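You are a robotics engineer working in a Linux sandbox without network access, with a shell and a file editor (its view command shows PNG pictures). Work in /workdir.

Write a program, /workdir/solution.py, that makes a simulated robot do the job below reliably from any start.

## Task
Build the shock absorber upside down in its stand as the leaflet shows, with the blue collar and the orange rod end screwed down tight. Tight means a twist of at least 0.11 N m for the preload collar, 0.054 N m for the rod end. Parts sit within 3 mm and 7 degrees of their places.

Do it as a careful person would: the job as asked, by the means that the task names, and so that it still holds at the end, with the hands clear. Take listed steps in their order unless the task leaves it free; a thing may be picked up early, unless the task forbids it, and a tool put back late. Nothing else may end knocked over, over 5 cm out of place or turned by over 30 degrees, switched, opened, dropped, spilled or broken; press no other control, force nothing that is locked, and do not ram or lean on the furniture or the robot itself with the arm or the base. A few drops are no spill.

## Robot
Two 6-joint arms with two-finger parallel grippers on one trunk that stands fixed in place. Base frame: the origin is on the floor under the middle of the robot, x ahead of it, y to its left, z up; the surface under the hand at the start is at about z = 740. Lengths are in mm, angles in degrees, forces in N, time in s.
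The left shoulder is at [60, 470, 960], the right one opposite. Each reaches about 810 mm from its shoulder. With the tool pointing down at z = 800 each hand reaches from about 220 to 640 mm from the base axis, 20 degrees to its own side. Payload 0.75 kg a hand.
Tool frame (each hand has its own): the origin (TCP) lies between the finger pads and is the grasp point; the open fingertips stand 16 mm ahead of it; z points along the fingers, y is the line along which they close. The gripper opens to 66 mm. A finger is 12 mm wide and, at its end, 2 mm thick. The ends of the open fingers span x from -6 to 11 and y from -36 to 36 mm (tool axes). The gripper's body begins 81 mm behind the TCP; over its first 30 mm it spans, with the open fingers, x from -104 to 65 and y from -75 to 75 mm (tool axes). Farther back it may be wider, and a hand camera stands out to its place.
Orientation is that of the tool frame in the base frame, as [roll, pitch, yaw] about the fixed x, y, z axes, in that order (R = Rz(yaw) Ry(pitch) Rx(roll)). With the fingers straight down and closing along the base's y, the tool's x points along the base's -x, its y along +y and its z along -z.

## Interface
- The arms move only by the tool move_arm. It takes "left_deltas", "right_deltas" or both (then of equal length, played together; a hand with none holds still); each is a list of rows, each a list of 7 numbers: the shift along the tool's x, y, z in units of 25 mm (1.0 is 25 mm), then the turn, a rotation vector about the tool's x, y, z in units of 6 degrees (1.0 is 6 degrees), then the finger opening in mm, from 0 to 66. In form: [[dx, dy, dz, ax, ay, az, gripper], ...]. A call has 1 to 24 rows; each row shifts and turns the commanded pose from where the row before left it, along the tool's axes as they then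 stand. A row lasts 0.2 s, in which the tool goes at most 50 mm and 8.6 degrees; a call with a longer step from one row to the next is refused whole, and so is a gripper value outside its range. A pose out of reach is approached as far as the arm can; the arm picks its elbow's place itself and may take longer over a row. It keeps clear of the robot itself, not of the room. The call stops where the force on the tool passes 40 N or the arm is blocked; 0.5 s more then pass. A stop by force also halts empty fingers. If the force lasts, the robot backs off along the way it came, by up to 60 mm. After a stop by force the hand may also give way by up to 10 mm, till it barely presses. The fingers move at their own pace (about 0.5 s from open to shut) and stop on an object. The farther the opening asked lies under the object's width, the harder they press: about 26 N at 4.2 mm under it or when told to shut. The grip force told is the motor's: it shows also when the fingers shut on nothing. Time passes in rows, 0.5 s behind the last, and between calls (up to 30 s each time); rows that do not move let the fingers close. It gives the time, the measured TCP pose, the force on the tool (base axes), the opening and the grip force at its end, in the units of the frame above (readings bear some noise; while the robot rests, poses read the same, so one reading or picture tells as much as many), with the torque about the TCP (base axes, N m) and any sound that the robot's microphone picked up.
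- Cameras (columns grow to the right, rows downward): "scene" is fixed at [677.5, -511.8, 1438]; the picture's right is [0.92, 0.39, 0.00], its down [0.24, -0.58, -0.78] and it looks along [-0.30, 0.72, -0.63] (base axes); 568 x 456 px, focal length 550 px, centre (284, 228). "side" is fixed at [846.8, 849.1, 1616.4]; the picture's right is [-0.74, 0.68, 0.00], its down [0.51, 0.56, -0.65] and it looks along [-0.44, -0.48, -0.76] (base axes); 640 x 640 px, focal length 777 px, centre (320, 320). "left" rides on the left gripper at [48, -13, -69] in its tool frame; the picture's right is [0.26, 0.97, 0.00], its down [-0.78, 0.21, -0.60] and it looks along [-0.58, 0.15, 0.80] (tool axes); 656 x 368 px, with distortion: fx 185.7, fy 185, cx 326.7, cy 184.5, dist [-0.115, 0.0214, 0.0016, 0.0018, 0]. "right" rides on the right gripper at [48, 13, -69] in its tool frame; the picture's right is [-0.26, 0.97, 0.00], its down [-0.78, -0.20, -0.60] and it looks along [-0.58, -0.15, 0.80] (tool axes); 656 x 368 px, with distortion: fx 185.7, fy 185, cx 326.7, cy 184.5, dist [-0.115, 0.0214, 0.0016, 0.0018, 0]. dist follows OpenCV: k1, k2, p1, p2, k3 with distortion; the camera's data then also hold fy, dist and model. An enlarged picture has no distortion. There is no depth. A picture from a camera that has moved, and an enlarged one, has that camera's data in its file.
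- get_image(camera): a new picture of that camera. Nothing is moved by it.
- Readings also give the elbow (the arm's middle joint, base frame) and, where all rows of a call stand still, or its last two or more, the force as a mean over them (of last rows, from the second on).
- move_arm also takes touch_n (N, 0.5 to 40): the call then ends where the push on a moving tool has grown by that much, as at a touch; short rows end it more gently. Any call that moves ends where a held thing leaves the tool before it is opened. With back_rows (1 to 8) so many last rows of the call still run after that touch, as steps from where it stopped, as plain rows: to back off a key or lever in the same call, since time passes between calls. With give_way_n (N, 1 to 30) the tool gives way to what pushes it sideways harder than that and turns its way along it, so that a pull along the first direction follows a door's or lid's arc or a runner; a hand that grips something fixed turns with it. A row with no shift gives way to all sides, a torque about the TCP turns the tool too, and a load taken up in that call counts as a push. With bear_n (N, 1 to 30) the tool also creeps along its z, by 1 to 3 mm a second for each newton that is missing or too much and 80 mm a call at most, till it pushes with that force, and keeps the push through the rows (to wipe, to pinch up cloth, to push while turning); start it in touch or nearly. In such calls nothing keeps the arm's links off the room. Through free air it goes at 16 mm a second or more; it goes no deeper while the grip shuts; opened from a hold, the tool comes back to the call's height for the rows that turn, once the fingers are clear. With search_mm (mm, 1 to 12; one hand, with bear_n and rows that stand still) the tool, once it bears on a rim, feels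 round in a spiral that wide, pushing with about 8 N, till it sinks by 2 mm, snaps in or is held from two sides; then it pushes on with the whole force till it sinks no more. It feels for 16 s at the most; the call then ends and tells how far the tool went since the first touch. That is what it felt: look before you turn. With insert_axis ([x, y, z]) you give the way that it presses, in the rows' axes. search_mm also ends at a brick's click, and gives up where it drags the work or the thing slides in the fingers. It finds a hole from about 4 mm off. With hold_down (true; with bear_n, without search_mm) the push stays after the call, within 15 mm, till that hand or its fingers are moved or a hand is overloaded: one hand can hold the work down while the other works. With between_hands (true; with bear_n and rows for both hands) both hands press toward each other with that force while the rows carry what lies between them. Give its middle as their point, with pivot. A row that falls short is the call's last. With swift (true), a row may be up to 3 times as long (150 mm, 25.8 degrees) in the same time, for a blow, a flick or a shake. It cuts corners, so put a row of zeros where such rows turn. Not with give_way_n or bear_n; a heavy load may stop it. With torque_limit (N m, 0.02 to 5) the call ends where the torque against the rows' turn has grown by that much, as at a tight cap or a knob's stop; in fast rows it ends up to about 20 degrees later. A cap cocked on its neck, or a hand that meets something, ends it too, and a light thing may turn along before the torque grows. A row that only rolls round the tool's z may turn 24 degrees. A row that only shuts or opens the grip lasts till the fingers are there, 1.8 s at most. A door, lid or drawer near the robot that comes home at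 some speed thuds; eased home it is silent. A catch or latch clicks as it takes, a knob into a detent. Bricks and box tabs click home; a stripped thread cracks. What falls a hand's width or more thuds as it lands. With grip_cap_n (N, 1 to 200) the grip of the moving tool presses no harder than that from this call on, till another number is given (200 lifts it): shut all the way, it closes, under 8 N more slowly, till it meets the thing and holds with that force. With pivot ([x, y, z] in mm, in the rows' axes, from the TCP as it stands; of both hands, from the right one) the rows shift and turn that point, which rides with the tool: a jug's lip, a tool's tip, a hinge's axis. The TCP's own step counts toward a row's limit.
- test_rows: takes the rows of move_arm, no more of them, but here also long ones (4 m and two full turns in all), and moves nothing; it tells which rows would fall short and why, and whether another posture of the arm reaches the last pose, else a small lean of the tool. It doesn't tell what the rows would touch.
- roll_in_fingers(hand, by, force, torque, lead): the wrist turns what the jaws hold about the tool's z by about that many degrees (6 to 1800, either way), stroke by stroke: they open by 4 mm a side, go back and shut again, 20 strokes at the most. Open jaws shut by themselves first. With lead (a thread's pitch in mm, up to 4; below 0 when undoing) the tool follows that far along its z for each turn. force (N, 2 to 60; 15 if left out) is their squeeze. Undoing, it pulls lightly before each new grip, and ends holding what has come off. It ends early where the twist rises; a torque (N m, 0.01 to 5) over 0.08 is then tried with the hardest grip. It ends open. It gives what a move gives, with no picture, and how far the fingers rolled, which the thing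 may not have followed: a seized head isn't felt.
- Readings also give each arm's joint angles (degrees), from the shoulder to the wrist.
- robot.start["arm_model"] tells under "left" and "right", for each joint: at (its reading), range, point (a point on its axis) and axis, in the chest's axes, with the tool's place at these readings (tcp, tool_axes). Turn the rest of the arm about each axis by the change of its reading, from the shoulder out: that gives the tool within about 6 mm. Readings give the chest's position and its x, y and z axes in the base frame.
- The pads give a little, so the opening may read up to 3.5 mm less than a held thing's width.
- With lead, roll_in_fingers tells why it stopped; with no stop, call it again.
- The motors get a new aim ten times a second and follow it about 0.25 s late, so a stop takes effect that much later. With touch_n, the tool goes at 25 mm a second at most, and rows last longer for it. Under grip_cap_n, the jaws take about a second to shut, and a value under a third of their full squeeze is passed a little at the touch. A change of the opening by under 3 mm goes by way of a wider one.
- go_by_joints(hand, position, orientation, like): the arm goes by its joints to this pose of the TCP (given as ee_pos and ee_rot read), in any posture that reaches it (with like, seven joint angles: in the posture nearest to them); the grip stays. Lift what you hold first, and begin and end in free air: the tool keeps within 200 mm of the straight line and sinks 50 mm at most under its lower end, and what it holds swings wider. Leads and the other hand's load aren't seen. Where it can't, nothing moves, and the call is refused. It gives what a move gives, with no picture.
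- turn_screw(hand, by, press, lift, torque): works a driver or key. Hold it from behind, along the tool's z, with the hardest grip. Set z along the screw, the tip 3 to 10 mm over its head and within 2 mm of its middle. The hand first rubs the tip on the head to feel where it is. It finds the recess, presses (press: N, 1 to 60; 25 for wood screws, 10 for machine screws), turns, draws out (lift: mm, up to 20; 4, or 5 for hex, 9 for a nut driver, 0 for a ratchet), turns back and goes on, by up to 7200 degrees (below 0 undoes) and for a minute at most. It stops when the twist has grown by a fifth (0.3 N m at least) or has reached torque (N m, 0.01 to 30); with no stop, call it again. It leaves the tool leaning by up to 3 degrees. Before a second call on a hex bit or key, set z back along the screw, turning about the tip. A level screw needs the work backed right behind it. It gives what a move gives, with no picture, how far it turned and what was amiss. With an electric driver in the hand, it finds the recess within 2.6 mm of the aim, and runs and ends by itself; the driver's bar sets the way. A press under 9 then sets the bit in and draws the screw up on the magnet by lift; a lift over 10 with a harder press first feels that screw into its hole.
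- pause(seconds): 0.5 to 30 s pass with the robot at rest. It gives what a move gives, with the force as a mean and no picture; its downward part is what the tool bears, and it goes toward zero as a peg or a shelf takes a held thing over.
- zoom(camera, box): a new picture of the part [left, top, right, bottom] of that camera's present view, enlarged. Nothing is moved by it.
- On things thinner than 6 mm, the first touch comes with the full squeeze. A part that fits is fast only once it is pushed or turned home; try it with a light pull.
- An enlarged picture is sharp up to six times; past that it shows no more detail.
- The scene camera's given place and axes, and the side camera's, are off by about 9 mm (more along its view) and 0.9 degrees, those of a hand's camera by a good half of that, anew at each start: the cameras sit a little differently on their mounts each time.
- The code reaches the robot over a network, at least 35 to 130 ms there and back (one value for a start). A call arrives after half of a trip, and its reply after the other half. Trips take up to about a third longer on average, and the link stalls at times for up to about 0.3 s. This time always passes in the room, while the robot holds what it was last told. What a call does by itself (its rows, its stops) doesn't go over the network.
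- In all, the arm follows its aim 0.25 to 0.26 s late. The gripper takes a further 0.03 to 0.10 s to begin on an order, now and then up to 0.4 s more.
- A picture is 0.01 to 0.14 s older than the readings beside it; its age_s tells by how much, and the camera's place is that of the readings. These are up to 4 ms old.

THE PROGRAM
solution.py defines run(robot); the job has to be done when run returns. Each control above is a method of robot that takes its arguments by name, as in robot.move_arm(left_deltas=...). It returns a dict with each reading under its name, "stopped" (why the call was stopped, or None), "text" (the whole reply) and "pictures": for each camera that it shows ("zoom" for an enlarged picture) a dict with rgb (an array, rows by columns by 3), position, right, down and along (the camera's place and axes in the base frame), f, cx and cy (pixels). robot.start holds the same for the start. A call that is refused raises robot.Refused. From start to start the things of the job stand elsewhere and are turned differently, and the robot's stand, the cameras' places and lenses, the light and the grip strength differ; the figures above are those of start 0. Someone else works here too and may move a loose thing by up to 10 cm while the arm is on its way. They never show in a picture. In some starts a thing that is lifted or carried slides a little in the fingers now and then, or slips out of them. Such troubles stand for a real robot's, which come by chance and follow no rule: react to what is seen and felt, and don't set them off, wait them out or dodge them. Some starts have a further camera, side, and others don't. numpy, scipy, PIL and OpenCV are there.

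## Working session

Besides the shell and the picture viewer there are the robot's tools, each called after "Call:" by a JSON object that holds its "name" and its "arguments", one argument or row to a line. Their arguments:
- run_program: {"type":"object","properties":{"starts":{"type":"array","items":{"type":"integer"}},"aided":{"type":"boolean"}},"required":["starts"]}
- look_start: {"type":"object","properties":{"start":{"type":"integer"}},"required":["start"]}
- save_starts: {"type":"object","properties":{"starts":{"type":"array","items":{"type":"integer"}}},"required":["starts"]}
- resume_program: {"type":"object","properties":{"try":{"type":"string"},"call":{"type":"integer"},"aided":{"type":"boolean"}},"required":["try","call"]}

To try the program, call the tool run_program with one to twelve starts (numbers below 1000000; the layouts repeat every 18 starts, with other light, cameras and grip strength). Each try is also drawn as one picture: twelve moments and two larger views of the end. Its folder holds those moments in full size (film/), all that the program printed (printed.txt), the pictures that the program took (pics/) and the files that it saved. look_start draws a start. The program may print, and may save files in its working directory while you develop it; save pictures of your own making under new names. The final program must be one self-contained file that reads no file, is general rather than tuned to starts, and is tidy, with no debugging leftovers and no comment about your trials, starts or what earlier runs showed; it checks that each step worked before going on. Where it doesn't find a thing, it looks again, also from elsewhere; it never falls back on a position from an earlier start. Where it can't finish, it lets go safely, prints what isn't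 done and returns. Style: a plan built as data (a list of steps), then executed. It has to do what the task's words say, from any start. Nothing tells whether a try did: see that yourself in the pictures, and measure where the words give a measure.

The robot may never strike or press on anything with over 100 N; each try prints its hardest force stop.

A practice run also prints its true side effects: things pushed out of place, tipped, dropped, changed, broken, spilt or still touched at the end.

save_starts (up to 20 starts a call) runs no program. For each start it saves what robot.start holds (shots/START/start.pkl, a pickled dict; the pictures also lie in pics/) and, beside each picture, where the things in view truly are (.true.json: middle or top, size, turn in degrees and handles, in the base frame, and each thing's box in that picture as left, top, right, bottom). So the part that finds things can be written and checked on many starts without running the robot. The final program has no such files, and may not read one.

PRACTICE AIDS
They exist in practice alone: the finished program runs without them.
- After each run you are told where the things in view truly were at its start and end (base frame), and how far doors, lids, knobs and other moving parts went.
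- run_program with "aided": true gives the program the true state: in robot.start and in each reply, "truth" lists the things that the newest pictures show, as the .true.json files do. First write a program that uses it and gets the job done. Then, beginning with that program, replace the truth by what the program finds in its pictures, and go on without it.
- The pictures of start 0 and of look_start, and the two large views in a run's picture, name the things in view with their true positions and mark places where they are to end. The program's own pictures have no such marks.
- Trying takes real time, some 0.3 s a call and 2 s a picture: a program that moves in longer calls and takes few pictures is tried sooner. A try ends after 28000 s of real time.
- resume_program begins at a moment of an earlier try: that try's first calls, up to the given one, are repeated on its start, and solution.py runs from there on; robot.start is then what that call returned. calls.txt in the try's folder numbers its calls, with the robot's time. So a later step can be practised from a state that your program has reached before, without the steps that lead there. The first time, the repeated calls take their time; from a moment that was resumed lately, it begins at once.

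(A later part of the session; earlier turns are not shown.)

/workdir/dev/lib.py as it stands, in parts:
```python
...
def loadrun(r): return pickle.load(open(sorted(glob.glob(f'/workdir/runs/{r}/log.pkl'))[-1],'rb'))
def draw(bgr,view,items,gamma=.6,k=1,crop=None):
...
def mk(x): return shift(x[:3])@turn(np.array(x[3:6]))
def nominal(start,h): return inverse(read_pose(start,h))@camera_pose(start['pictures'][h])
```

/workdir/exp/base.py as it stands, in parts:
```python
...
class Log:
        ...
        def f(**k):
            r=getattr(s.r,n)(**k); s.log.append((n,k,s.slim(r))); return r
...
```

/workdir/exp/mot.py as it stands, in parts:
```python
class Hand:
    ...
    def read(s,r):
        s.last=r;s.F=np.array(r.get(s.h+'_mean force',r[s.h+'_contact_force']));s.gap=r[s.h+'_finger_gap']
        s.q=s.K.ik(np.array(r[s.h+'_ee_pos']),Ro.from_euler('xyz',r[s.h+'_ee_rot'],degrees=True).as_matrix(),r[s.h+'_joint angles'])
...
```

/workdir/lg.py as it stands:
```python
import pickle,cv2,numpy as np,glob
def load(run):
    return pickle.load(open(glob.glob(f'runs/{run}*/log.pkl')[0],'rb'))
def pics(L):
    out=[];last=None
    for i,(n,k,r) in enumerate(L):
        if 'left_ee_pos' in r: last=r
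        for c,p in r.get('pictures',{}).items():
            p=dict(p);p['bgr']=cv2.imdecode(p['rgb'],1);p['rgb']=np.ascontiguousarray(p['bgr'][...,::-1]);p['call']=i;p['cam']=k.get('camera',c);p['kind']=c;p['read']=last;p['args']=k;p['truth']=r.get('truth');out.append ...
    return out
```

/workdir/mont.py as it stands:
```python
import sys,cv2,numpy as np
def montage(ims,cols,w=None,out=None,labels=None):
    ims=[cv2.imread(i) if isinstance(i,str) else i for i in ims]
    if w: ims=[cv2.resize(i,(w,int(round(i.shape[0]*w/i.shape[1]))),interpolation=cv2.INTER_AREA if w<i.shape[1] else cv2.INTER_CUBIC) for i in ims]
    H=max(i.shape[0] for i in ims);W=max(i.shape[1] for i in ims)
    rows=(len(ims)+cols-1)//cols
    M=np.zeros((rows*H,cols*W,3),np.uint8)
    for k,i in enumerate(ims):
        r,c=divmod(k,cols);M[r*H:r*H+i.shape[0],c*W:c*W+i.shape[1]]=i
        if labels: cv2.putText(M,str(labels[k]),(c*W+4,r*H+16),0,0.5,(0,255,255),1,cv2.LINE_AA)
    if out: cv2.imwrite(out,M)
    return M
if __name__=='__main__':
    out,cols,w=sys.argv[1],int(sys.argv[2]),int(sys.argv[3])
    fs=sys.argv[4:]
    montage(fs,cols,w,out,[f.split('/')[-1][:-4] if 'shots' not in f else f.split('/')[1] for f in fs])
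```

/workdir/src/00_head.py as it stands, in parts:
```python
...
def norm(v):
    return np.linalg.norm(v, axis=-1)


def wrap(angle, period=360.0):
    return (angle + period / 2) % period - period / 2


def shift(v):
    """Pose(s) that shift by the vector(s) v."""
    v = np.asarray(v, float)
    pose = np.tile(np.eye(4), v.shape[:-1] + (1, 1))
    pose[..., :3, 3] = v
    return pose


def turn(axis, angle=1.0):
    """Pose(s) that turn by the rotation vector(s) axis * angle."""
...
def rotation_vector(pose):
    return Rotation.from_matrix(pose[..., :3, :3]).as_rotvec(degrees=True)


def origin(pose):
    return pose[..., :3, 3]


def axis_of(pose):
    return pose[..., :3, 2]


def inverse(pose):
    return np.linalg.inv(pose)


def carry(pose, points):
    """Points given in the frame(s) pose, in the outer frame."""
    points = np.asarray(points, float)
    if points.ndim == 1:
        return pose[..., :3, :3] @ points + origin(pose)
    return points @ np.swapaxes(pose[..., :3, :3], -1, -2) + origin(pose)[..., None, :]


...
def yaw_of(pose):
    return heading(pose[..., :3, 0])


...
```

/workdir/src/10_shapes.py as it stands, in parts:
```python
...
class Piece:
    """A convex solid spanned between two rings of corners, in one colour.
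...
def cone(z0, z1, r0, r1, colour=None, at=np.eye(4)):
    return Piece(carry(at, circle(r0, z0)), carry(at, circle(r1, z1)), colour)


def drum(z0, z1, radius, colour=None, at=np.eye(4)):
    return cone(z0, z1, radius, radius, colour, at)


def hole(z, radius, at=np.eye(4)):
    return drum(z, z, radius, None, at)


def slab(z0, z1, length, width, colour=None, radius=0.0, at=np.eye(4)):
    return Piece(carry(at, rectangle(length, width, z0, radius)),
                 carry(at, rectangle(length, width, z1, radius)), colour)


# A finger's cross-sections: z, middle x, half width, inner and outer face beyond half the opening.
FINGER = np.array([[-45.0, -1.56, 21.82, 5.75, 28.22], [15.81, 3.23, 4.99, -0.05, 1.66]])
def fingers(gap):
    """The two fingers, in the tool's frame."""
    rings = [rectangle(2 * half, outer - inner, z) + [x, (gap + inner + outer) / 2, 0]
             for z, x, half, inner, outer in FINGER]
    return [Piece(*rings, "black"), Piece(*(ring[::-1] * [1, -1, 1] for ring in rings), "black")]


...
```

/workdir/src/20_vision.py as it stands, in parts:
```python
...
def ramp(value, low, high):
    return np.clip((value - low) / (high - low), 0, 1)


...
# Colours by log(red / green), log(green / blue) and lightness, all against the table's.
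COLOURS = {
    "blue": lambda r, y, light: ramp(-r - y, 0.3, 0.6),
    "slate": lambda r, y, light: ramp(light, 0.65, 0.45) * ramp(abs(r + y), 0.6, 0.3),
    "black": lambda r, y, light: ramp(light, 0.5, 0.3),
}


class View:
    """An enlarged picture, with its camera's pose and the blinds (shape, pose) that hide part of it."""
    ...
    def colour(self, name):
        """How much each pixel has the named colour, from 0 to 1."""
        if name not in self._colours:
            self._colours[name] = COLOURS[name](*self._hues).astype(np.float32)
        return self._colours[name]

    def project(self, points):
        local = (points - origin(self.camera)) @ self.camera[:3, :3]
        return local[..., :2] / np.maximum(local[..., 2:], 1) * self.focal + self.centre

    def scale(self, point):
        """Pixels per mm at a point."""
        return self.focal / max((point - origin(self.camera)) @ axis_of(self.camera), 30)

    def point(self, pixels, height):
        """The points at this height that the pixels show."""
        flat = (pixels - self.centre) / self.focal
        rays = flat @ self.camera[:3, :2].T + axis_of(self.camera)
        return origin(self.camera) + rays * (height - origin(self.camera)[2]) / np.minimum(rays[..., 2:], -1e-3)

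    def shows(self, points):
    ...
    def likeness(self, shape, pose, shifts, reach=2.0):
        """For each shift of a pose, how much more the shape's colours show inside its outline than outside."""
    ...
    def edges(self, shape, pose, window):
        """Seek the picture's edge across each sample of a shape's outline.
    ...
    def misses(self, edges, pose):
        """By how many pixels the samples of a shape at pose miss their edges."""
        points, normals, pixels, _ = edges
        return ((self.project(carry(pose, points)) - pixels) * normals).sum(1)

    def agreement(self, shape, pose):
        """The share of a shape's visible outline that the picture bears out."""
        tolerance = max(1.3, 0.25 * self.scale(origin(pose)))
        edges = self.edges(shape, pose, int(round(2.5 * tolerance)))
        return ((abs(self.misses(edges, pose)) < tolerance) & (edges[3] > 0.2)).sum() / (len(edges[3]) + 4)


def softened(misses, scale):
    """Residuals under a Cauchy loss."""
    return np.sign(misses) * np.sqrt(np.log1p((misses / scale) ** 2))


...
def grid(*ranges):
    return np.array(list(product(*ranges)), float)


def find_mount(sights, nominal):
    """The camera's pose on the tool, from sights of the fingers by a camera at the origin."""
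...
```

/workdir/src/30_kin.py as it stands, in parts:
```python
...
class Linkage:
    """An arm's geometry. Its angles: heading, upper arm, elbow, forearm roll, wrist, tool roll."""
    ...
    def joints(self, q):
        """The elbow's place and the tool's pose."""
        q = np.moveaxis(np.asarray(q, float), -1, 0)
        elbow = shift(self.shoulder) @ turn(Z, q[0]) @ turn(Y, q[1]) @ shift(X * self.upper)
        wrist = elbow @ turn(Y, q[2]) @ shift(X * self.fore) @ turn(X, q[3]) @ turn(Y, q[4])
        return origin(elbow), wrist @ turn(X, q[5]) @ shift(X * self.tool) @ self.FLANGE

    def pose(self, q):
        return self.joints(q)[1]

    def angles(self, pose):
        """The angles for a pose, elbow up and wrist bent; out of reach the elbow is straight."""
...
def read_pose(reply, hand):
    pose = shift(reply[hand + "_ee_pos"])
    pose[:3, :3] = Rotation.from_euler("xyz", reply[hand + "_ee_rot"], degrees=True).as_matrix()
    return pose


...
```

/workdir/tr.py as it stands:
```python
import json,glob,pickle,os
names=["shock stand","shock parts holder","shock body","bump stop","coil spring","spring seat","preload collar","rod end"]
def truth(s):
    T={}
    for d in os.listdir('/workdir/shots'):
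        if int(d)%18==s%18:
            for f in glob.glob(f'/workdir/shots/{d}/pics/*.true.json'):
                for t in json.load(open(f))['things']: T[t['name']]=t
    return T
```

View /workdir/v/a.jpg

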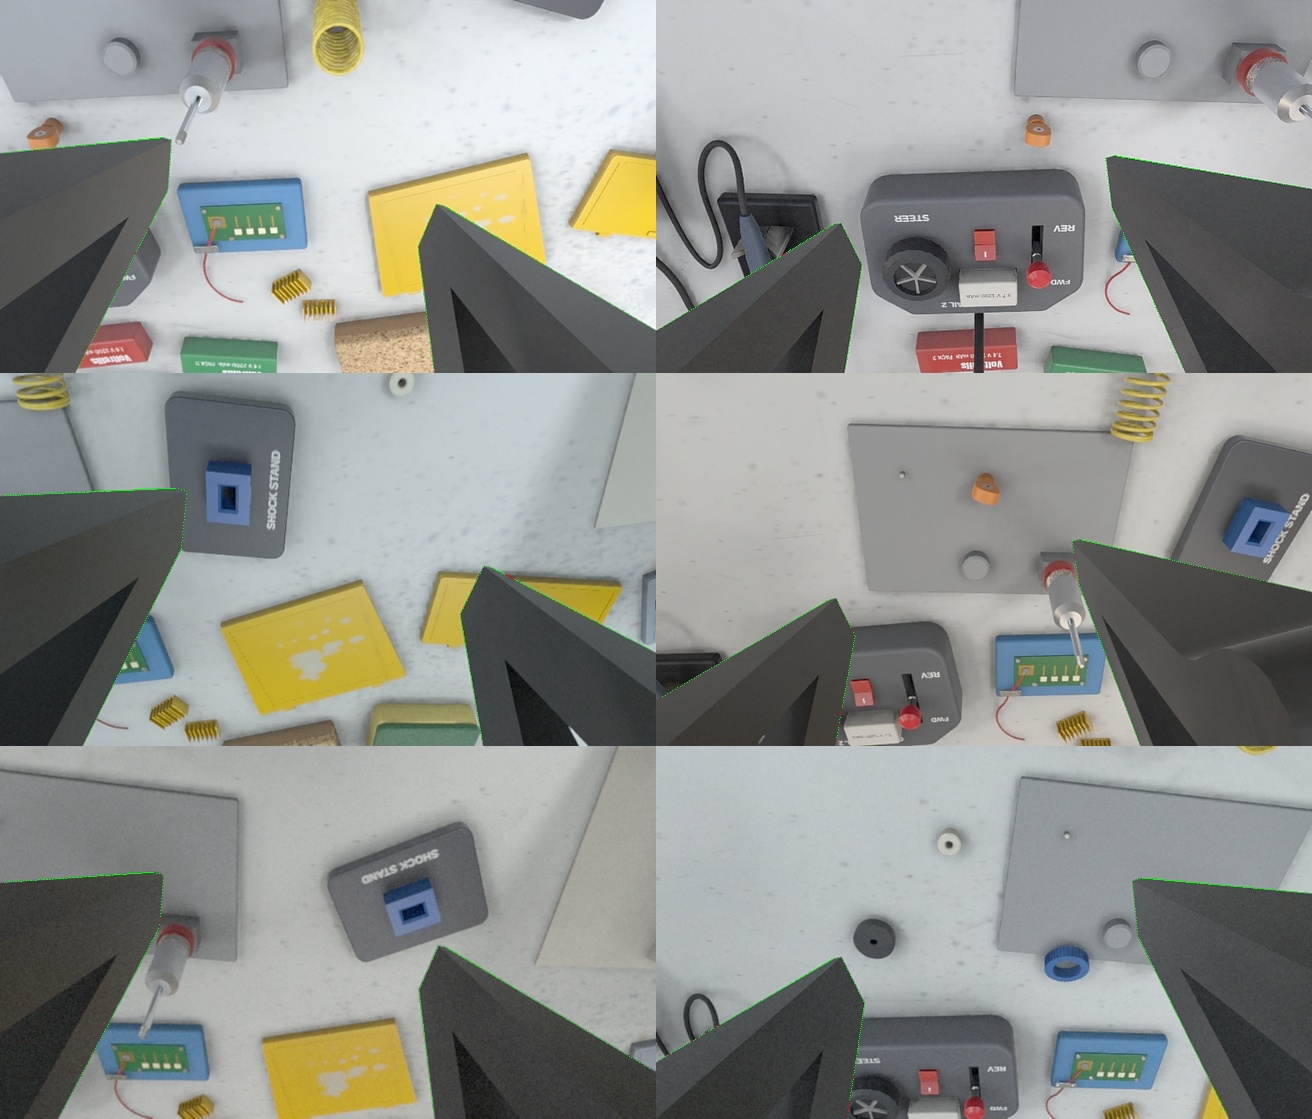

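```bash
cd /workdir/dev && cat > t7.py <<'E'
from lib import *
cal=pickle.load(open('cal.pkl','rb'));D={}
if not os.path.exists('pnp.pkl'):
  for s,(M,off) in cal.items():
    L=loadrun(f'005_start{s}');K=Linkage(L[0][2],'left');P=[p for p in pics(L) if p['kind']=='zoom' and p['cam']=='left'][5:]
    T=[t for t in L[0][2]['truth'] if t['name']=='shock stand'][0];S=shift([*T['centre'][:2],740])@turn(Z,T['yaw']);o=[]
    for p in P:
        q=K.angles(read_pose(p['read'],'left'));v=View(p,K.pose(q+off)@M,[(fingers(65),K.pose(q+off))])
        F=fit([(v,SHAPES['stand'])],S,np.array([20,20,20,5,5,5.]),slack=4)
        if v.agreement(SHAPES['stand'],F)>.7:o.append((q,M@inverse(v.camera)@F))
    D[s]=(L[0][2],np.array([a for a,b in o]),np.array([b for a,b in o]),S)
  pickle.dump(D,open('pnp.pkl','wb'))
D=pickle.load(open('pnp.pkl','rb'))
for s,(st,Q,G,S) in D.items():
    K=Linkage(st,'left');el,T=K.joints(Q);wr=origin(T)-axis_of(T)*K.tool;rad=lambda p:norm((p-K.shoulder)[:,:2])
    for sag in (0,1):
        def err(x):
            q=Q+x[:6];q[:,1]+=sag*x[6]*(rad(wr)-450)/450;q[:,2]+=sag*x[7]*(rad(wr)-rad(el)-250)/250
            F=K.pose(q)@G;return np.c_[origin(F)-origin(S),rotation_vector(F@inverse(S))]
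        def res(x):
            e=err(x);e[:,[0,1,5]]-=e[:,[0,1,5]].mean(0);return np.r_[softened(e/[.4,.4,.4,.25,.25,.2],2).ravel()*2,x/3]
        x=least_squares(res,np.r_[cal[s][1],0,0]).x;e=err(x);print(s,sag,x,e.mean(0),e.std(0))
    if s==30:print(np.c_[Q.round(),e])
E
python t7.py
```

```text
12 0 [ 0.11  0.09 -0.14 -2.41  1.48  0.13  0.    0.  ] [-7.07 -6.82 -0.39  0.07 -0.22 -0.44] [0.54 0.77 1.26 0.19 0.52 0.12]
12 1 [-0.18  0.24 -0.36 -2.38  1.58  0.11 -0.17 -0.21] [-7.84 -9.14 -0.38  0.09 -0.25 -0.74] [0.52 0.75 1.18 0.19 0.52 0.12]
3 0 [ 1.53 -0.37  0.78 -4.33 -0.15  0.09  0.    0.  ] [-2.07 -1.35 -0.58  0.04 -0.04  0.61] [0.82 0.89 2.93 0.53 0.47 0.11]
3 1 [ 1.07 -0.36  0.77 -4.3  -0.1   0.    0.39 -0.55] [-4.84 -3.77 -0.56  0.07 -0.05  0.21] [0.79 0.81 2.95 0.53 0.47 0.11]
30 0 [ 0.63 -0.04  0.01 -2.25  1.48 -0.07  0.    0.  ] [-4.38 -2.4  -0.33  0.03 -0.07  0.22] [0.38 0.72 1.1  0.22 0.35 0.1 ]
30 1 [ 0.34  0.09 -0.19 -2.21  1.58 -0.09 -0.   -0.35] [-5.21 -4.64 -0.31  0.06 -0.09 -0.07] [0.36 0.71 1.04 0.23 0.34 0.1 ]
[[ -36.    -48.     66.     -0.     73.    -36.     -5.15   -5.07    0.7    -0.06    0.02   -0.11]
 [ -36.    -42.     71.      0.     61.    -36.     -5.35   -4.41    0.24    0.32   -0.16    0.01]
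 [ -38.    -44.     78.     -0.     57.    -38.     -4.52   -4.93    0.73    0.2    -1.47   -0.15]
 [ -36.    -46.     69.     -0.     69.    -36.     -5.27   -4.62   -0.18    0.18   -0.03    0.01]
 [ -36.    -46.     68.      0.     69.    -66.     -5.02   -4.94    0.08   -0.25   -0.15   -0.24]
 [ -36.    -46.     68.     -0.     69.    -96.     -5.44   -4.74   -0.17   -0.06    0.08   -0.1 ]
 [ -36.    -46.     68.     -0.     69.    -66.     -5.35   -5.13    0.16   -0.32   -0.1    -0.03]
 [ -36.    -46.     68.     -0.     69.    -36.     -4.92   -4.67    0.04    0.14   -0.17   -0.01]
 [ -36.    -46.     68.     -0.     69.     -6.     -5.29   -4.75    0.16    0.43   -0.06   -0.02]
 [ -36.    -46.     68.     -0.     69.     24.     -5.34   -4.96   -0.11    0.09    0.     -0.13]
 [ -36.    -46.     68.     -0.     69.     54.     -5.3    -4.92    0.2     0.27   -0.04   -0.13]
 [ -36.    -46.     68.     -0.     69.     94.     -5.16   -4.8    -0.11    0.22   -0.19   -0.02]
 [ -36.    -46.     68.     -0.     69.    134.     -5.02   -4.62    0.13    0.49   -0.32    0.06]
 [ -36.    -46.     68.     -0.     69.     54.     -5.18   -4.91   -0.06    0.27   -0.06   -0.12]
 [ -36.    -46.     68.      0.     69.    -36.     -5.05   -4.88   -0.      0.05   -0.2    -0.11]
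 [ -45.    -59.     92.     19.     46.    -57.     -5.4    -5.07   -0.24    0.12    0.6    -0.09]
 [ -57.    -64.    109.     60.     38.   -104.     -5.76   -4.59   -0.7     0.32   -0.18    0.13]
 [ -45.    -60.     93.     21.     45.    -59.     -4.29   -3.82    0.06    0.08    0.23   -0.08]
 [ -31.    -32.     42.     -7.     93.    -31.     -5.48   -4.17   -0.48   -0.17   -0.13   -0.05]
 [ -36.    -45.     67.     -1.     70.    -36.     -5.43   -5.86    0.47    0.04   -0.09   -0.01]
 [ -36.    -50.     60.     -0.     82.    -36.     -5.66   -5.15    0.16   -0.15    0.05   -0.14]
 [ -44.    -48.     55.     -0.     84.    -43.     -4.69   -4.16   -2.89   -0.27   -0.41   -0.29]
 [ -51.    -43.     45.     -0.     88.    -50.     -5.45   -4.2    -2.24   -0.42    0.35   -0.17]
 [ -56.    -34.     33.      0.     92.    -55.     -5.09   -1.69   -3.81    0.01   -0.02    0.19]
 [ -38.    -36.     39.      0.     89.    -38.     -5.95   -4.71   -0.52   -0.14    0.24   -0.07]
 [ -36.    -45.     67.      0.     69.    -36.     -4.87   -4.9     0.22    0.17   -0.19   -0.11]]
```

```bash
cd /workdir/dev && cat > t8.py <<'E'
# calibrated cameras (true base frame) for the survey runs -> cams.pkl
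from lib import *
import tr
def peaks(view,colour,r,count=5):
    s=view.scale(view.point(view.size/2,TABLE))*r;m=view.colour(colour)
    d=cv2.GaussianBlur(m,(0,0),.6*s)-cv2.GaussianBlur(m,(0,0),1.5*s)
    v,u=np.nonzero((d==maximum_filter(d,int(s)+3))&(d>.08));o=np.argsort(-d[v,u])[:count];return np.c_[u,v][o].astype(float)
def find_stand(v):
    C=[];sh=grid(range(-6,7,3),range(-6,7,3),[0]);S=SHAPES['stand']
    for px in peaks(v,'blue',14):
        for yaw in range(0,180,10):
            P=shift(v.point(px,TABLE+22)-22*Z)@turn(Z,yaw);l=v.likeness(S,P,sh,3);C.append((l.max(),shift(sh[l.argmax()])@P))
    if not C: return 0,None
    l,P=max(C,key=lambda c:c[0]);F=fit([(v,S)],P,np.array([10,10,10,3,3,5.]),slack=4);return v.agreement(S,F)*(v.shows(carry(F,S[0].corners)).mean()>.7),F
OUT={}
for s in (54,55,56,57,59,62,64,65,67):
    L=loadrun(f'023_start{s}');st=L[0][2];T={}
    for n,k,r in L:
        for t in r.get('truth',[]):T[t['name']]=t
    t=T['shock stand'];S=shift([*t['centre'][:2],740])@turn(Z,t['yaw']);OUT[s]={'T':T}
    for h in ('left','right'):
        K=Linkage(st,h);A=[p for p in pics(L) if p['kind']=='zoom' and p['cam']==h]
        M=find_mount([(View(p,np.eye(4)),fingers(p['read'][h+'_finger_gap'])) for p in A if p['args']['box']==[217,90,437,214]],nominal(st,h));o=[];ag=[]
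        for p in A:
            q=K.angles(read_pose(p['read'],h));v=View(p,K.pose(q)@M,[(fingers(p['read'][h+'_finger_gap']),K.pose(q))]);a,F=find_stand(v);ag.append(a)
            if a>.65:o.append((q,inverse(K.pose(q))@F,.25+norm(origin(F)-origin(v.camera))/150/v.scale(origin(F))))
        x=np.zeros(6)
        if o:
            Q,G,w=map(np.array,zip(*o))
            def err(x):
                F=K.pose(Q+x)@G;return np.c_[origin(F)-origin(S),np.degrees(axis_of(F)[:,:2]),wrap(yaw_of(F)-yaw_of(S),180)]
            x=least_squares(lambda x:np.r_[(err(x)/w[:,None]/[.5,.5,1,.3,.3,.3]).ravel(),x/2],x).x
        print(s,h,np.array(ag),x,abs(err(x)).max(0) if o else '');OUT[s][h]=(M,x,len(o))
pickle.dump(OUT,open('cams.pkl','wb'))
E
time python t8.py
```

```text
54 left [0.91 0.   0.92 0.   0.   0.94 0.44 0.   0.   0.   0.27] [-1.4   0.12 -0.17  1.96 -0.72  1.69] [0.76 0.34 0.95 0.31 0.24 0.1 ]
54 right [0.   0.   0.   0.   0.   0.22] [0. 0. 0. 0. 0. 0.] 
55 left [0.   0.94 0.15 0.   0.   0.94 0.76 0.   0.   0.85 0.  ] [-0.1   2.   -2.63  3.51  3.59  4.5 ] [1.88 3.15 1.55 3.   0.96 0.76]
55 right [0.21 0.   0.   0.   0.   0.9 ] [-1.31 -0.79  1.17  1.78  1.13  0.19] [0.07 0.17 0.08 0.14 0.54 0.  ]
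56 left [0.   0.94 0.   0.   0.94 0.87 0.   0.   0.96 0.   0.  ] [-0.75  0.62 -0.4   2.77  1.8  -2.98] [1.36 0.63 0.73 0.62 0.52 0.35]
56 right [0.   0.21 0.   0.27 0.42 0.  ] [0. 0. 0. 0. 0. 0.] 
57 left [0.9  0.94 0.16 0.   0.93 0.   0.   0.   0.   0.   0.91] [ 1.19 -0.72  1.11 -3.69 -0.49  0.16] [0.57 0.51 0.39 0.17 0.74 0.34]
57 right [0.   0.26 0.   0.76 0.24 0.28] [ 1.08  0.97 -2.29 -1.74  2.22 -1.61] [0.33 0.4  1.34 1.06 2.03 0.6 ]
59 left [0.   0.9  0.27 0.   0.   0.97 0.98 0.   0.   0.96 0.15] [-0.94  0.38 -0.74  3.06  1.01 -2.03] [0.53 0.43 1.57 1.41 0.25 0.17]
59 right [0.   0.24 0.86 0.24 0.79] [ 1.79  1.25 -1.23 -1.84 -0.01  4.84] [5.67 6.31 8.74 1.25 1.01 0.84]
62 left [0.94 0.88 0.   0.   0.92 0.95 0.   0.97 0.   0.  ] [-2.03  0.28 -0.13  4.75 -0.23 -2.22] [0.63 0.73 1.09 1.19 0.54 0.12]
62 right [0.   0.16 0.   0.18 0.   0.   0.  ] [0. 0. 0. 0. 0. 0.] 
64 left [0.   0.98 0.   0.   0.   0.95 0.   0.   0.89 0.   0.   0.  ] [ 0.55  0.73 -1.32  0.17  2.78  6.81] [0.79 0.79 0.82 0.84 0.05 0.33]
64 right [0. 0. 0. 0. 0.] [0. 0. 0. 0. 0. 0.] 
65 left [0.95 0.96 0.13 0.   0.86 0.   0.   0.18 0.9  0.15 0.15] [-0.34 -0.57  0.85 -0.41 -1.47 -0.81] [1.09 1.04 1.68 0.9  0.33 0.67]
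65 right [0.75 0.38 0.   0.   0.28 0.  ] [ 0.16  0.94 -2.38 -4.5   1.32 -1.18] [0.44 0.45 1.82 0.89 3.09 0.86]
67 left [0.   0.88 0.16 0.   0.93 0.98 0.   0.94] [ 0.36 -0.94  0.37 -2.56 -0.88 -1.19] [1.03 1.17 1.83 0.55 0.3  0.66]
67 right [0.18 0.   0.12 0.95 0.95 0.   0.94 0.   0.  ] [-0.03  0.18 -0.55 -1.17  1.85 -0.57] [0.22 0.8  0.83 0.43 0.31 0.31]
real	0m22.024s
user	0m22.181s
sys	0m0.360s
```

```bash
cd /workdir/dev && cat >> lib.py <<'E'
NAMES={'stand':'shock stand','holder':'shock parts holder','body':'shock body','collar':'preload collar','bump stop':'bump stop','spring':'coil spring','seat':'spring seat','rod end':'rod end'}
def survey_views(starts=(54,55,56,57,59,62,64,65,67),hands=('left',)):
    C=pickle.load(open('/workdir/dev/cams.pkl','rb'))
    for s in starts:
        L=loadrun(f'023_start{s}')
        for h in hands:
            K=Linkage(L[0][2],h);M,x,n=C[s][h]
            for p in pics(L):
                if p['kind']=='zoom' and p['cam']==h:
                    T=K.pose(K.angles(read_pose(p['read'],h))+x);p['v']=View(p,T@M,[(fingers(p['read'][h+'_finger_gap']),T)]);p['T']=C[s]['T'];p['s']=s;p['tool']=T;yield p
def close_views(S):
    M,x=pickle.load(open('/workdir/dev/cal.pkl','rb'))[30];K=Linkage(loadrun('005_start30')[0][2],'left')
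    for r,c in S.items():
        for p in pics(loadrun(f'{r:03d}_start30')):
            if p['call'] in c and p['kind']=='zoom':
                T=K.pose(K.angles(read_pose(p['read'],'left'))+x);p['v']=View(p,T@M,[(fingers(p['read']['left_finger_gap']),T)]);p['T']={t['name']:t for t in p['truth']};p['s']=r;p['tool']=T;yield p
def true_pose(p,n):
    t=p['T'].get(NAMES[n])
    return None if t is None else shift(np.array(t['centre'])-Z*t['size'][2]/2)@turn(Z,t['yaw'])
E
cat > t9.py <<'E'
from lib import *
ims=[];lab=[]
for p in survey_views(hands=('left','right')):
    n=p['args'].get('target')
    if n in ('shock body',) or n in('bump stop','coil spring','spring seat','preload collar') and p['T'][n]['tilt']>5 or n=='rod end' and p['s'] in (55,57,62,65):
        c=np.array(p['T'][n]['centre']);ims.append(draw(p['bgr'],p['v'],[],.8,crop=(c,55 if n in('shock body','coil spring') else 30,300)));lab.append(f"{p['s']} {p['cam']} {p['T'][n]['tilt']}")
montage(ims,6,None,'../v/a.jpg',lab)
E
python t9.py
```

```text
(no output)
```

View /workdir/v/a.jpg

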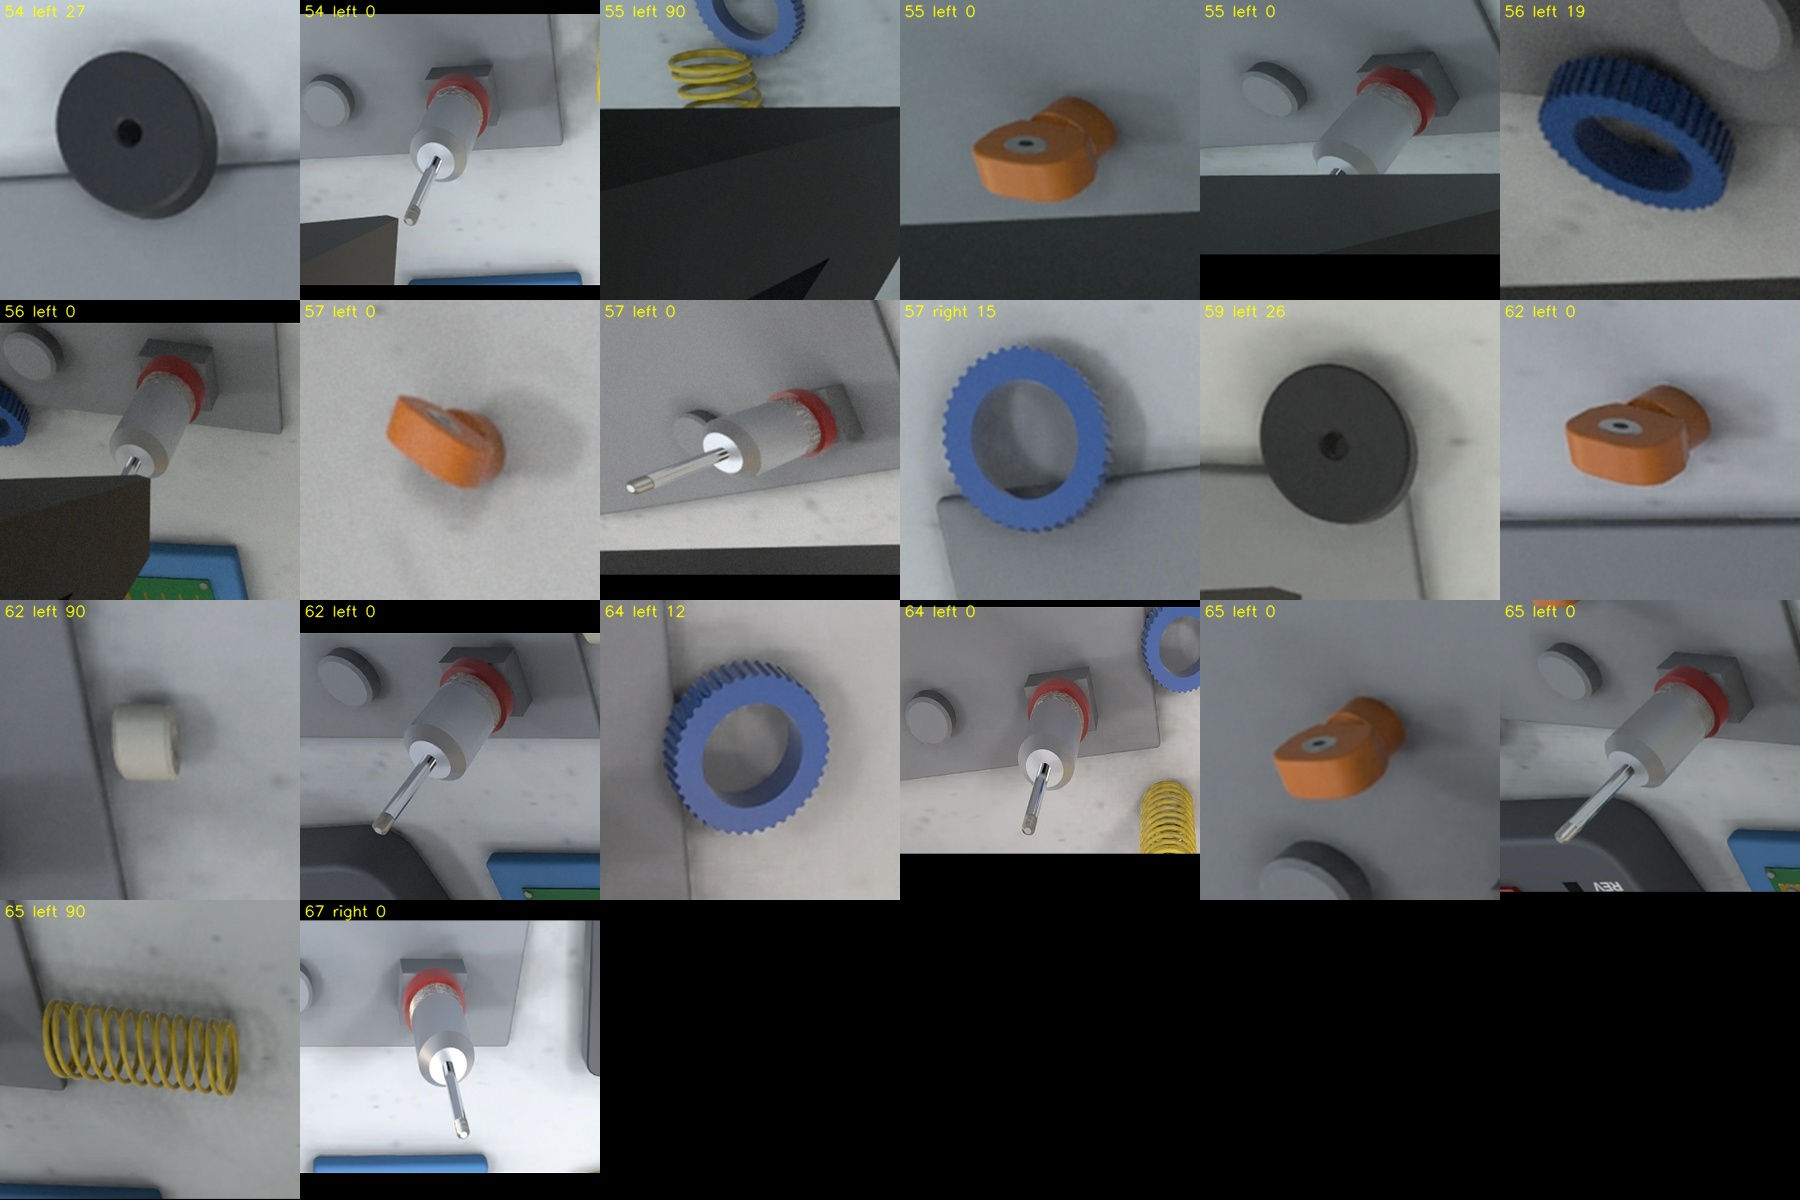

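```bash
cd /workdir/dev && cat >> lib.py <<'E'
def bary(sh,pts):
    C=np.vstack([p.corners for p in sh]);o=np.cumsum([0]+[len(p.corners) for p in sh]);E=np.vstack([p.edges+k for k,p in zip(o,sh)]);a,b=C[E[:,0]],C[E[:,1]]
    t=np.clip(((pts[:,None]-a)*(b-a)).sum(2)/(((b-a)**2).sum(1)+1e-12),0,1);d=norm(a+t[...,None]*(b-a)-pts[:,None]);k=d.argmin(1);return E[k],t[np.arange(len(k)),k][:,None]
def fit_shape(make,f0,fs,obs,slacks=(2,1.5,1,.7,.5,.4,.4)):
    """obs: list of [view,pose,spread]; returns params, poses"""
    f0=np.array(f0,float);f=f0.copy();X_=np.zeros((len(obs),6));n=len(f)
    pose=lambda i,x:obs[i][1]@mk(x*obs[i][2])
    for sl in slacks:
        sh=make(f);C0=np.vstack([p.corners for p in sh]);dC=np.array([(np.vstack([p.corners for p in make(f+.01*e)])-C0)/.01 for e in np.eye(n)]);fb=f.copy()
        O=[]
        for i,(v,P,sp) in enumerate(obs):
            w=int(max(2,round(sl*v.scale(origin(P)))));e=v.edges(sh,pose(i,X_[i]),w);O.append((e,w,*bary(sh,e[0])))
        for it in range(5):
            N=n+6*len(obs);H=np.diag(np.r_[1/np.array(fs,float)**2*np.ones(n),np.ones(N-n)]);g=H@np.r_[f-f0,X_.ravel()]
            for i,(e,w,E,t) in enumerate(O):
                def r(y):
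                    C=C0+np.tensordot(y[:n]-fb,dC,1);return obs[i][0].misses([C[E[:,0]]*(1-t)+C[E[:,1]]*t,*e[1:]],pose(i,y[n:]))
                y=np.r_[f,X_[i]];r0=r(y);J=np.array([(r(y+1e-3*d)-r0)/1e-3 for d in np.eye(n+6)]).T;W=.36*e[3]**2/((.2*w)**2+r0**2);ix=np.r_[0:n,n+6*i:n+6*i+6]
                H[np.ix_(ix,ix)]+=J.T@(W[:,None]*J);g[ix]+=J.T@(W*r0)
            d=-np.linalg.solve(H,g);f=f+d[:n];X_+=d[n:].reshape(-1,6)
    return f,[pose(i,X_[i]) for i in range(len(obs))]
E
cat > t10.py <<'E'
from lib import *
import matplotlib;matplotlib.use('Agg')
E
python t10.py; cat > t10.py <<'E'
from lib import *
# colour statistics round the true places
R={}
V=list(survey_views())+list(close_views({9:[21,33,52,61],15:[10,14,19,21,23,34],16:[11,16,25,27,33,57,63,69,73,75,82],17:[49,55,63,68,70,79],18:[39]}))
for p in V:
    v=p['v'];r,y,l=v._hues
    for n,dz,rad,key in (('collar',0,16,-r-y),('bump stop',0,7,y),('spring',0,13,y),('seat',0,12,-l),('rod end',0,7,r),('body',-38,9,r),('stand',10,14,-r-y),('holder',0,12,None)):
        t=p['T'].get(NAMES[n])
        if not t: continue
        c=np.array(t['centre'])+Z*dz
        if not v.shows(c+grid([-12,12],[-12,12],[0])).all() and p['s']>30: continue
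        u=v.project(c);k=v.scale(c)*rad;yy,xx=np.mgrid[:r.shape[0],:r.shape[1]];m=np.hypot(xx-u[0],yy-u[1])<k*1.2
        if m.sum()<50: continue
        if key is not None: m&=key>np.percentile(key[m],70)
        R.setdefault(n,[]).append([np.median(a[m]) for a in (r,y,l)]+[p['s']])
for n,a in R.items():
    a=np.array(a);print(n,len(a),*[np.percentile(a[:,i],[0,10,50,90,100]) for i in range(3)])
print(np.array(R['bump stop']).T)
E
python t10.py
```

```text
collar 32 [-0.52 -0.44 -0.29 -0.02  0.  ] [-0.59 -0.57 -0.48 -0.09 -0.02] [0.21 0.28 0.44 0.57 0.6 ]
spring 41 [0.13 0.16 0.18 0.18 0.22] [0.52 0.85 1.02 1.07 1.1 ] [0.36 0.49 0.56 0.62 0.66]
seat 31 [-0.04 -0.03 -0.01  0.    0.03] [-0.07 -0.05 -0.03 -0.01  0.  ] [0.14 0.16 0.22 0.27 0.31]
body 42 [-0.05  0.1   0.74  1.01  1.06] [-0.46  0.    0.02  0.06  1.04] [0.22 0.25 0.31 0.62 0.9 ]
stand 48 [-0.76 -0.61 -0.49 -0.18  0.18] [-0.66 -0.64 -0.61 -0.42  0.79] [0.16 0.21 0.25 0.38 0.67]
holder 23 [-0.02 -0.01 -0.    0.04  0.29] [-0.04 -0.03 -0.02  0.03  0.15] [0.2  0.33 0.62 0.73 0.78]
rod end 36 [0.02 0.55 0.6  0.63 0.69] [-0.05  0.49  0.64  0.74  0.85] [0.24 0.31 0.51 0.61 0.67]
bump stop 39 [0.02 0.03 0.04 0.05 0.16] [-0.01  0.1   0.12  0.16  1.03] [0.26 0.37 0.68 0.89 0.95]
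[[ 0.04  0.03  0.04  0.03  0.03  0.04  0.04  0.04  0.03  0.03  0.03  0.03  0.03  0.03  0.03  0.03  0.05  0.03  0.03  0.04  0.04  0.04  0.05  0.04  0.03  0.04  0.03  0.03  0.03  0.04  0.04  0.04
   0.04  0.04  0.08  0.16  0.16  0.02  0.16]
 [ 0.1   0.1   0.11  0.11  0.11  0.12  0.14  0.12  0.11  0.1   0.11  0.12  0.12  0.11  0.11  0.11  0.12  0.11  0.11  0.12  0.12  0.13  0.14  0.11  0.1   0.12  0.11  0.11  0.11  0.12  0.12  0.13
   0.14  0.14  0.24  1.03  0.82 -0.01  0.52]
 [ 0.95  0.94  0.88  0.7   0.75  0.52  0.47  0.55  0.71  0.79  0.6   0.59  0.6   0.75  0.68  0.68  0.91  0.89  0.9   0.85  0.46  0.44  0.43  0.77  0.71  0.76  0.84  0.82  0.78  0.82  0.48  0.4
   0.27  0.29  0.26  0.64  0.57  0.29  0.39]
 [55.   55.   55.   55.   55.   56.   56.   57.   57.   59.   59.   59.   59.   59.   59.   59.   62.   62.   62.   62.   64.   64.   64.   65.   65.   65.   65.   65.   65.   15.   15.   15.
  15.   15.   15.   16.   16.   17.   18.  ]]Traceback (most recent call last):
  File "/workdir/dev/t10.py", line 2, in <module>
    import matplotlib;matplotlib.use('Agg')
    ^^^^^^^^^^^^^^^^^
ModuleNotFoundError: No module named 'matplotlib'
```

```bash
cd /workdir && python - <<'E'
import re
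s=open('src/20_vision.py').read()
a=s.index('COLOURS = {');b=s.index('}',a)
s=s[:a]+'''COLOURS = {
    "blue": lambda r, y, light: ramp(-r - y, 0.25, 0.55),
    "red": lambda r, y, light: ramp(r - abs(y), 0.2, 0.5),
    "orange": lambda r, y, light: ramp(r, 0.25, 0.45) * ramp(y, 0.15, 0.35),
    "yellow": lambda r, y, light: ramp(y - 2 * abs(r), 0.08, 0.3),
    "cream": lambda r, y, light: ramp(y, 0.02, 0.1) * ramp(y, 0.35, 0.22) * ramp(abs(r - 0.04), 0.16, 0.08),
    "dark": lambda r, y, light: ramp(-np.log(light), 0, 2) * ramp(abs(r + y), 0.6, 0.3),
'''+s[b:]
open('src/20_vision.py','w').write(s)
s=open('src/10_shapes.py').read().replace('"black"','"dark"').replace('"slate"','"dark"')
s=s.replace('''# A finger's cross''','''def tag(profile, thickness, colour):
    """A flat piece standing in the x-z plane; profile lists (z, half width) from below."""
    z, half = np.transpose(profile)
    ring = np.c_[np.r_[half, -half[::-1]], np.zeros(2 * len(z)), np.r_[z, z[::-1]]]
    return Piece(ring + Y * thickness / 2, ring - Y * thickness / 2, colour)


# A finger's cross''')
open('src/10_shapes.py','w').write(s)
E
cd dev && cat > t11.py <<'E'
from lib import *
V=list(survey_views((54,56,57,59,62,64,65,67)));Cc=list(close_views({9:[21,33,52,61],15:[10,14,19,21,23,26,34],16:[11,16,25,27,33,57,63,69,73,75,82],17:[49,55,63,68,70,79],18:[23,39,56,71,84,104]}))
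side=lambda z,s:shift(Z*z)@turn(X,90*s)
D={
'stand':(lambda f:[slab(0,f[0],96,f[1],'dark',f[2]),slab(f[0],f[3],f[4],f[5],'blue'),slab(f[3],f[3],f[6],f[7])],[12.3,72,8,30,30.6,24.6,17.6,11.4],[(9,21)]),
'holder':(lambda f:[slab(0,6,176,f[0],'dark',2),slab(6,21,f[1],f[2],at=shift([f[3],f[4],0])),drum(6,f[5],f[6],at=shift([f[7],f[8],0])),drum(6,f[9],f[10],at=shift([f[11],f[12],0]))],[116,25,19,-50,32,14,9.5,0,32,13,1.8,50,-28],[]),
'body':(lambda f:[drum(f[0],f[1],12,'red'),drum(f[1],f[2],f[3]),cone(f[2],f[4],f[3],f[5]),hole(f[4],f[5]),drum(f[4],f[6],f[7]),cone(f[6],115,f[7],f[8])],[15,24,65,10,71,6.5,113.5,2,1],[(9,52),(15,23),(15,26),(15,34)]),
'collar':(lambda f:[drum(0,f[0],f[1],'blue'),hole(f[0],f[2])],[9,15.8,10.2],[(9,52),(9,61)]),
'bump stop':(lambda f:[cone(0,f[0],f[1],7,'cream'),drum(f[0],f[3]-f[0],7,'cream'),cone(f[3]-f[0],f[3],7,f[1],'cream'),hole(f[3],f[2])],[1,6.2,3,11],[(15,10),(15,14),(15,19),(15,21),(15,23),(15,34)]),
'spring':(lambda f:[drum(f[0],f[1],f[2],'yellow'),hole(f[1],f[3])],[1,63,13,11],[(16,11),(16,16),(16,25),(16,27),(16,33)]),
'seat':(lambda f:[drum(0,f[0],f[1],'dark'),drum(f[0],12,f[2],'dark'),hole(12,f[2]),hole(12,f[3])],[4,9,14,2.8],[(16,63),(16,69),(16,73),(16,82)]),
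'rod end':(lambda f:[drum(0,f[0],f[1],'orange'),tag([(f[0],f[2]),(15,f[3]),(18,f[4]),(21,f[5]),(24,f[6]),(f[10],f[7])],f[8],'orange'),hole(f[8]/2,f[9],side(f[11],1)),hole(f[8]/2,f[9],side(f[11],-1))],[10,6,5,7.5,8,7.7,6,4,8,3,27,18],[(17,55),(17,63),(17,68),(18,23),(18,39),(18,56),(18,71),(18,84),(18,104)]),
}
ims=[];lab=[]
for n in sys.argv[1:]:
    make,f0,cl=D[n];sh=make(np.array(f0,float));obs=[];PP=[];h=max(p.corners[:,2].max() for p in sh);rad=norm(sh[0].corners[:,:2]).max()
    for p in V+Cc:
        P=true_pose(p,n);v=p['v']
        if P is None or p['T'][NAMES[n]]['tilt']>5: continue
        if p['s']<30 and (p['s'],p['call']) not in cl: continue
        if p['s']>30 and (v.shows(carry(P,np.vstack([q.corners for q in sh]))).mean()<(.8 if n=='holder' else .99) or (v.scale(origin(P))<2.2 and n not in('stand','holder'))): continue
        g=grid(np.arange(-8,8.1),np.arange(-8,8.1),[0]);l=v.likeness(sh,P,g,1.5);P=shift(g[l.argmax()])@P
        obs.append([v,P,np.array([3,3,1,.5,.5,2]) if p['s']>30 else np.array([3,3,.7,2,2,2])]);PP.append(p)
    f,poses=fit_shape(make,f0,3 if n=='holder' else 1.5,obs,(4,3,2,1.5,1,1) if n=='holder' else (1.5,1,1,.7,.5,.4,.3));sh=make(f)
    print(n,len(obs),f,'agree',np.array([o[0].agreement(sh,P) for o,P in zip(obs,poses)]),'dz',np.array([P[2,3]-o[1][2,3] for o,P in zip(obs,poses)]))
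    for i in np.linspace(0,len(obs)-1,5).astype(int):
        p=PP[i];ims.append(draw(p['bgr'],p['v'],[(sh,poses[i])],.7,crop=(carry(poses[i],Z*h*.6),max(rad*1.5 if rad<40 else rad,h*.5),300)));lab.append(f"{p['s']} {p['call']}")
montage(ims,5,None,'../v/a.jpg',lab)
E
time python t11.py stand holder body collar
```

```text
stand 24 [12.06 71.54  7.98 28.85 30.88 24.82 16.82 10.54] agree [0.89 0.9  0.94 0.96 0.97 0.98 0.98 0.93 0.94 0.89 0.98 0.98 0.95 0.97 0.97 0.98 0.91 0.93 0.93 0.92 0.93 0.83 0.95 0.71] dz [ 0.34  0.39  2.05  0.88  0.45  0.73  0.67  0.45  0.8   0.94  1.27  0.72  1.3   2.16  0.39  0.97  0.63  1.43  0.67 -0.2   0.49  0.99  1.51  0.34]
holder 12 [115.91  25.69  19.56 -49.87  32.19  14.77  10.01   4.98  32.72  13.05   0.    56.83 -28.48] agree [0.75 0.83 0.8  0.77 0.71 0.84 0.81 0.79 0.73 0.79 0.84 0.83] dz [ 1.31 -0.9  -1.67  0.91 -0.76 -0.56  1.21  1.28  0.71  1.94 -0.25 -1.77]
body 9 [ 15.68  24.92  65.64  10.06  70.66   6.55 113.56   2.01   0.72] agree [0.88 0.79 0.9  0.85 0.77 0.83 0.26 0.18 0.15] dz [ 0.5  -0.93 -0.3   1.22 -0.37 -0.23  0.2   0.11  0.14]
collar 5 [ 8.79 15.97 10.43] agree [0.79 0.98 0.87 0.78 0.75] dz [-0.72  1.61 -0.42 -0.21 -0.7 ]
real	0m9.559s
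user	0m8.336s
sys	0m1.416s
```

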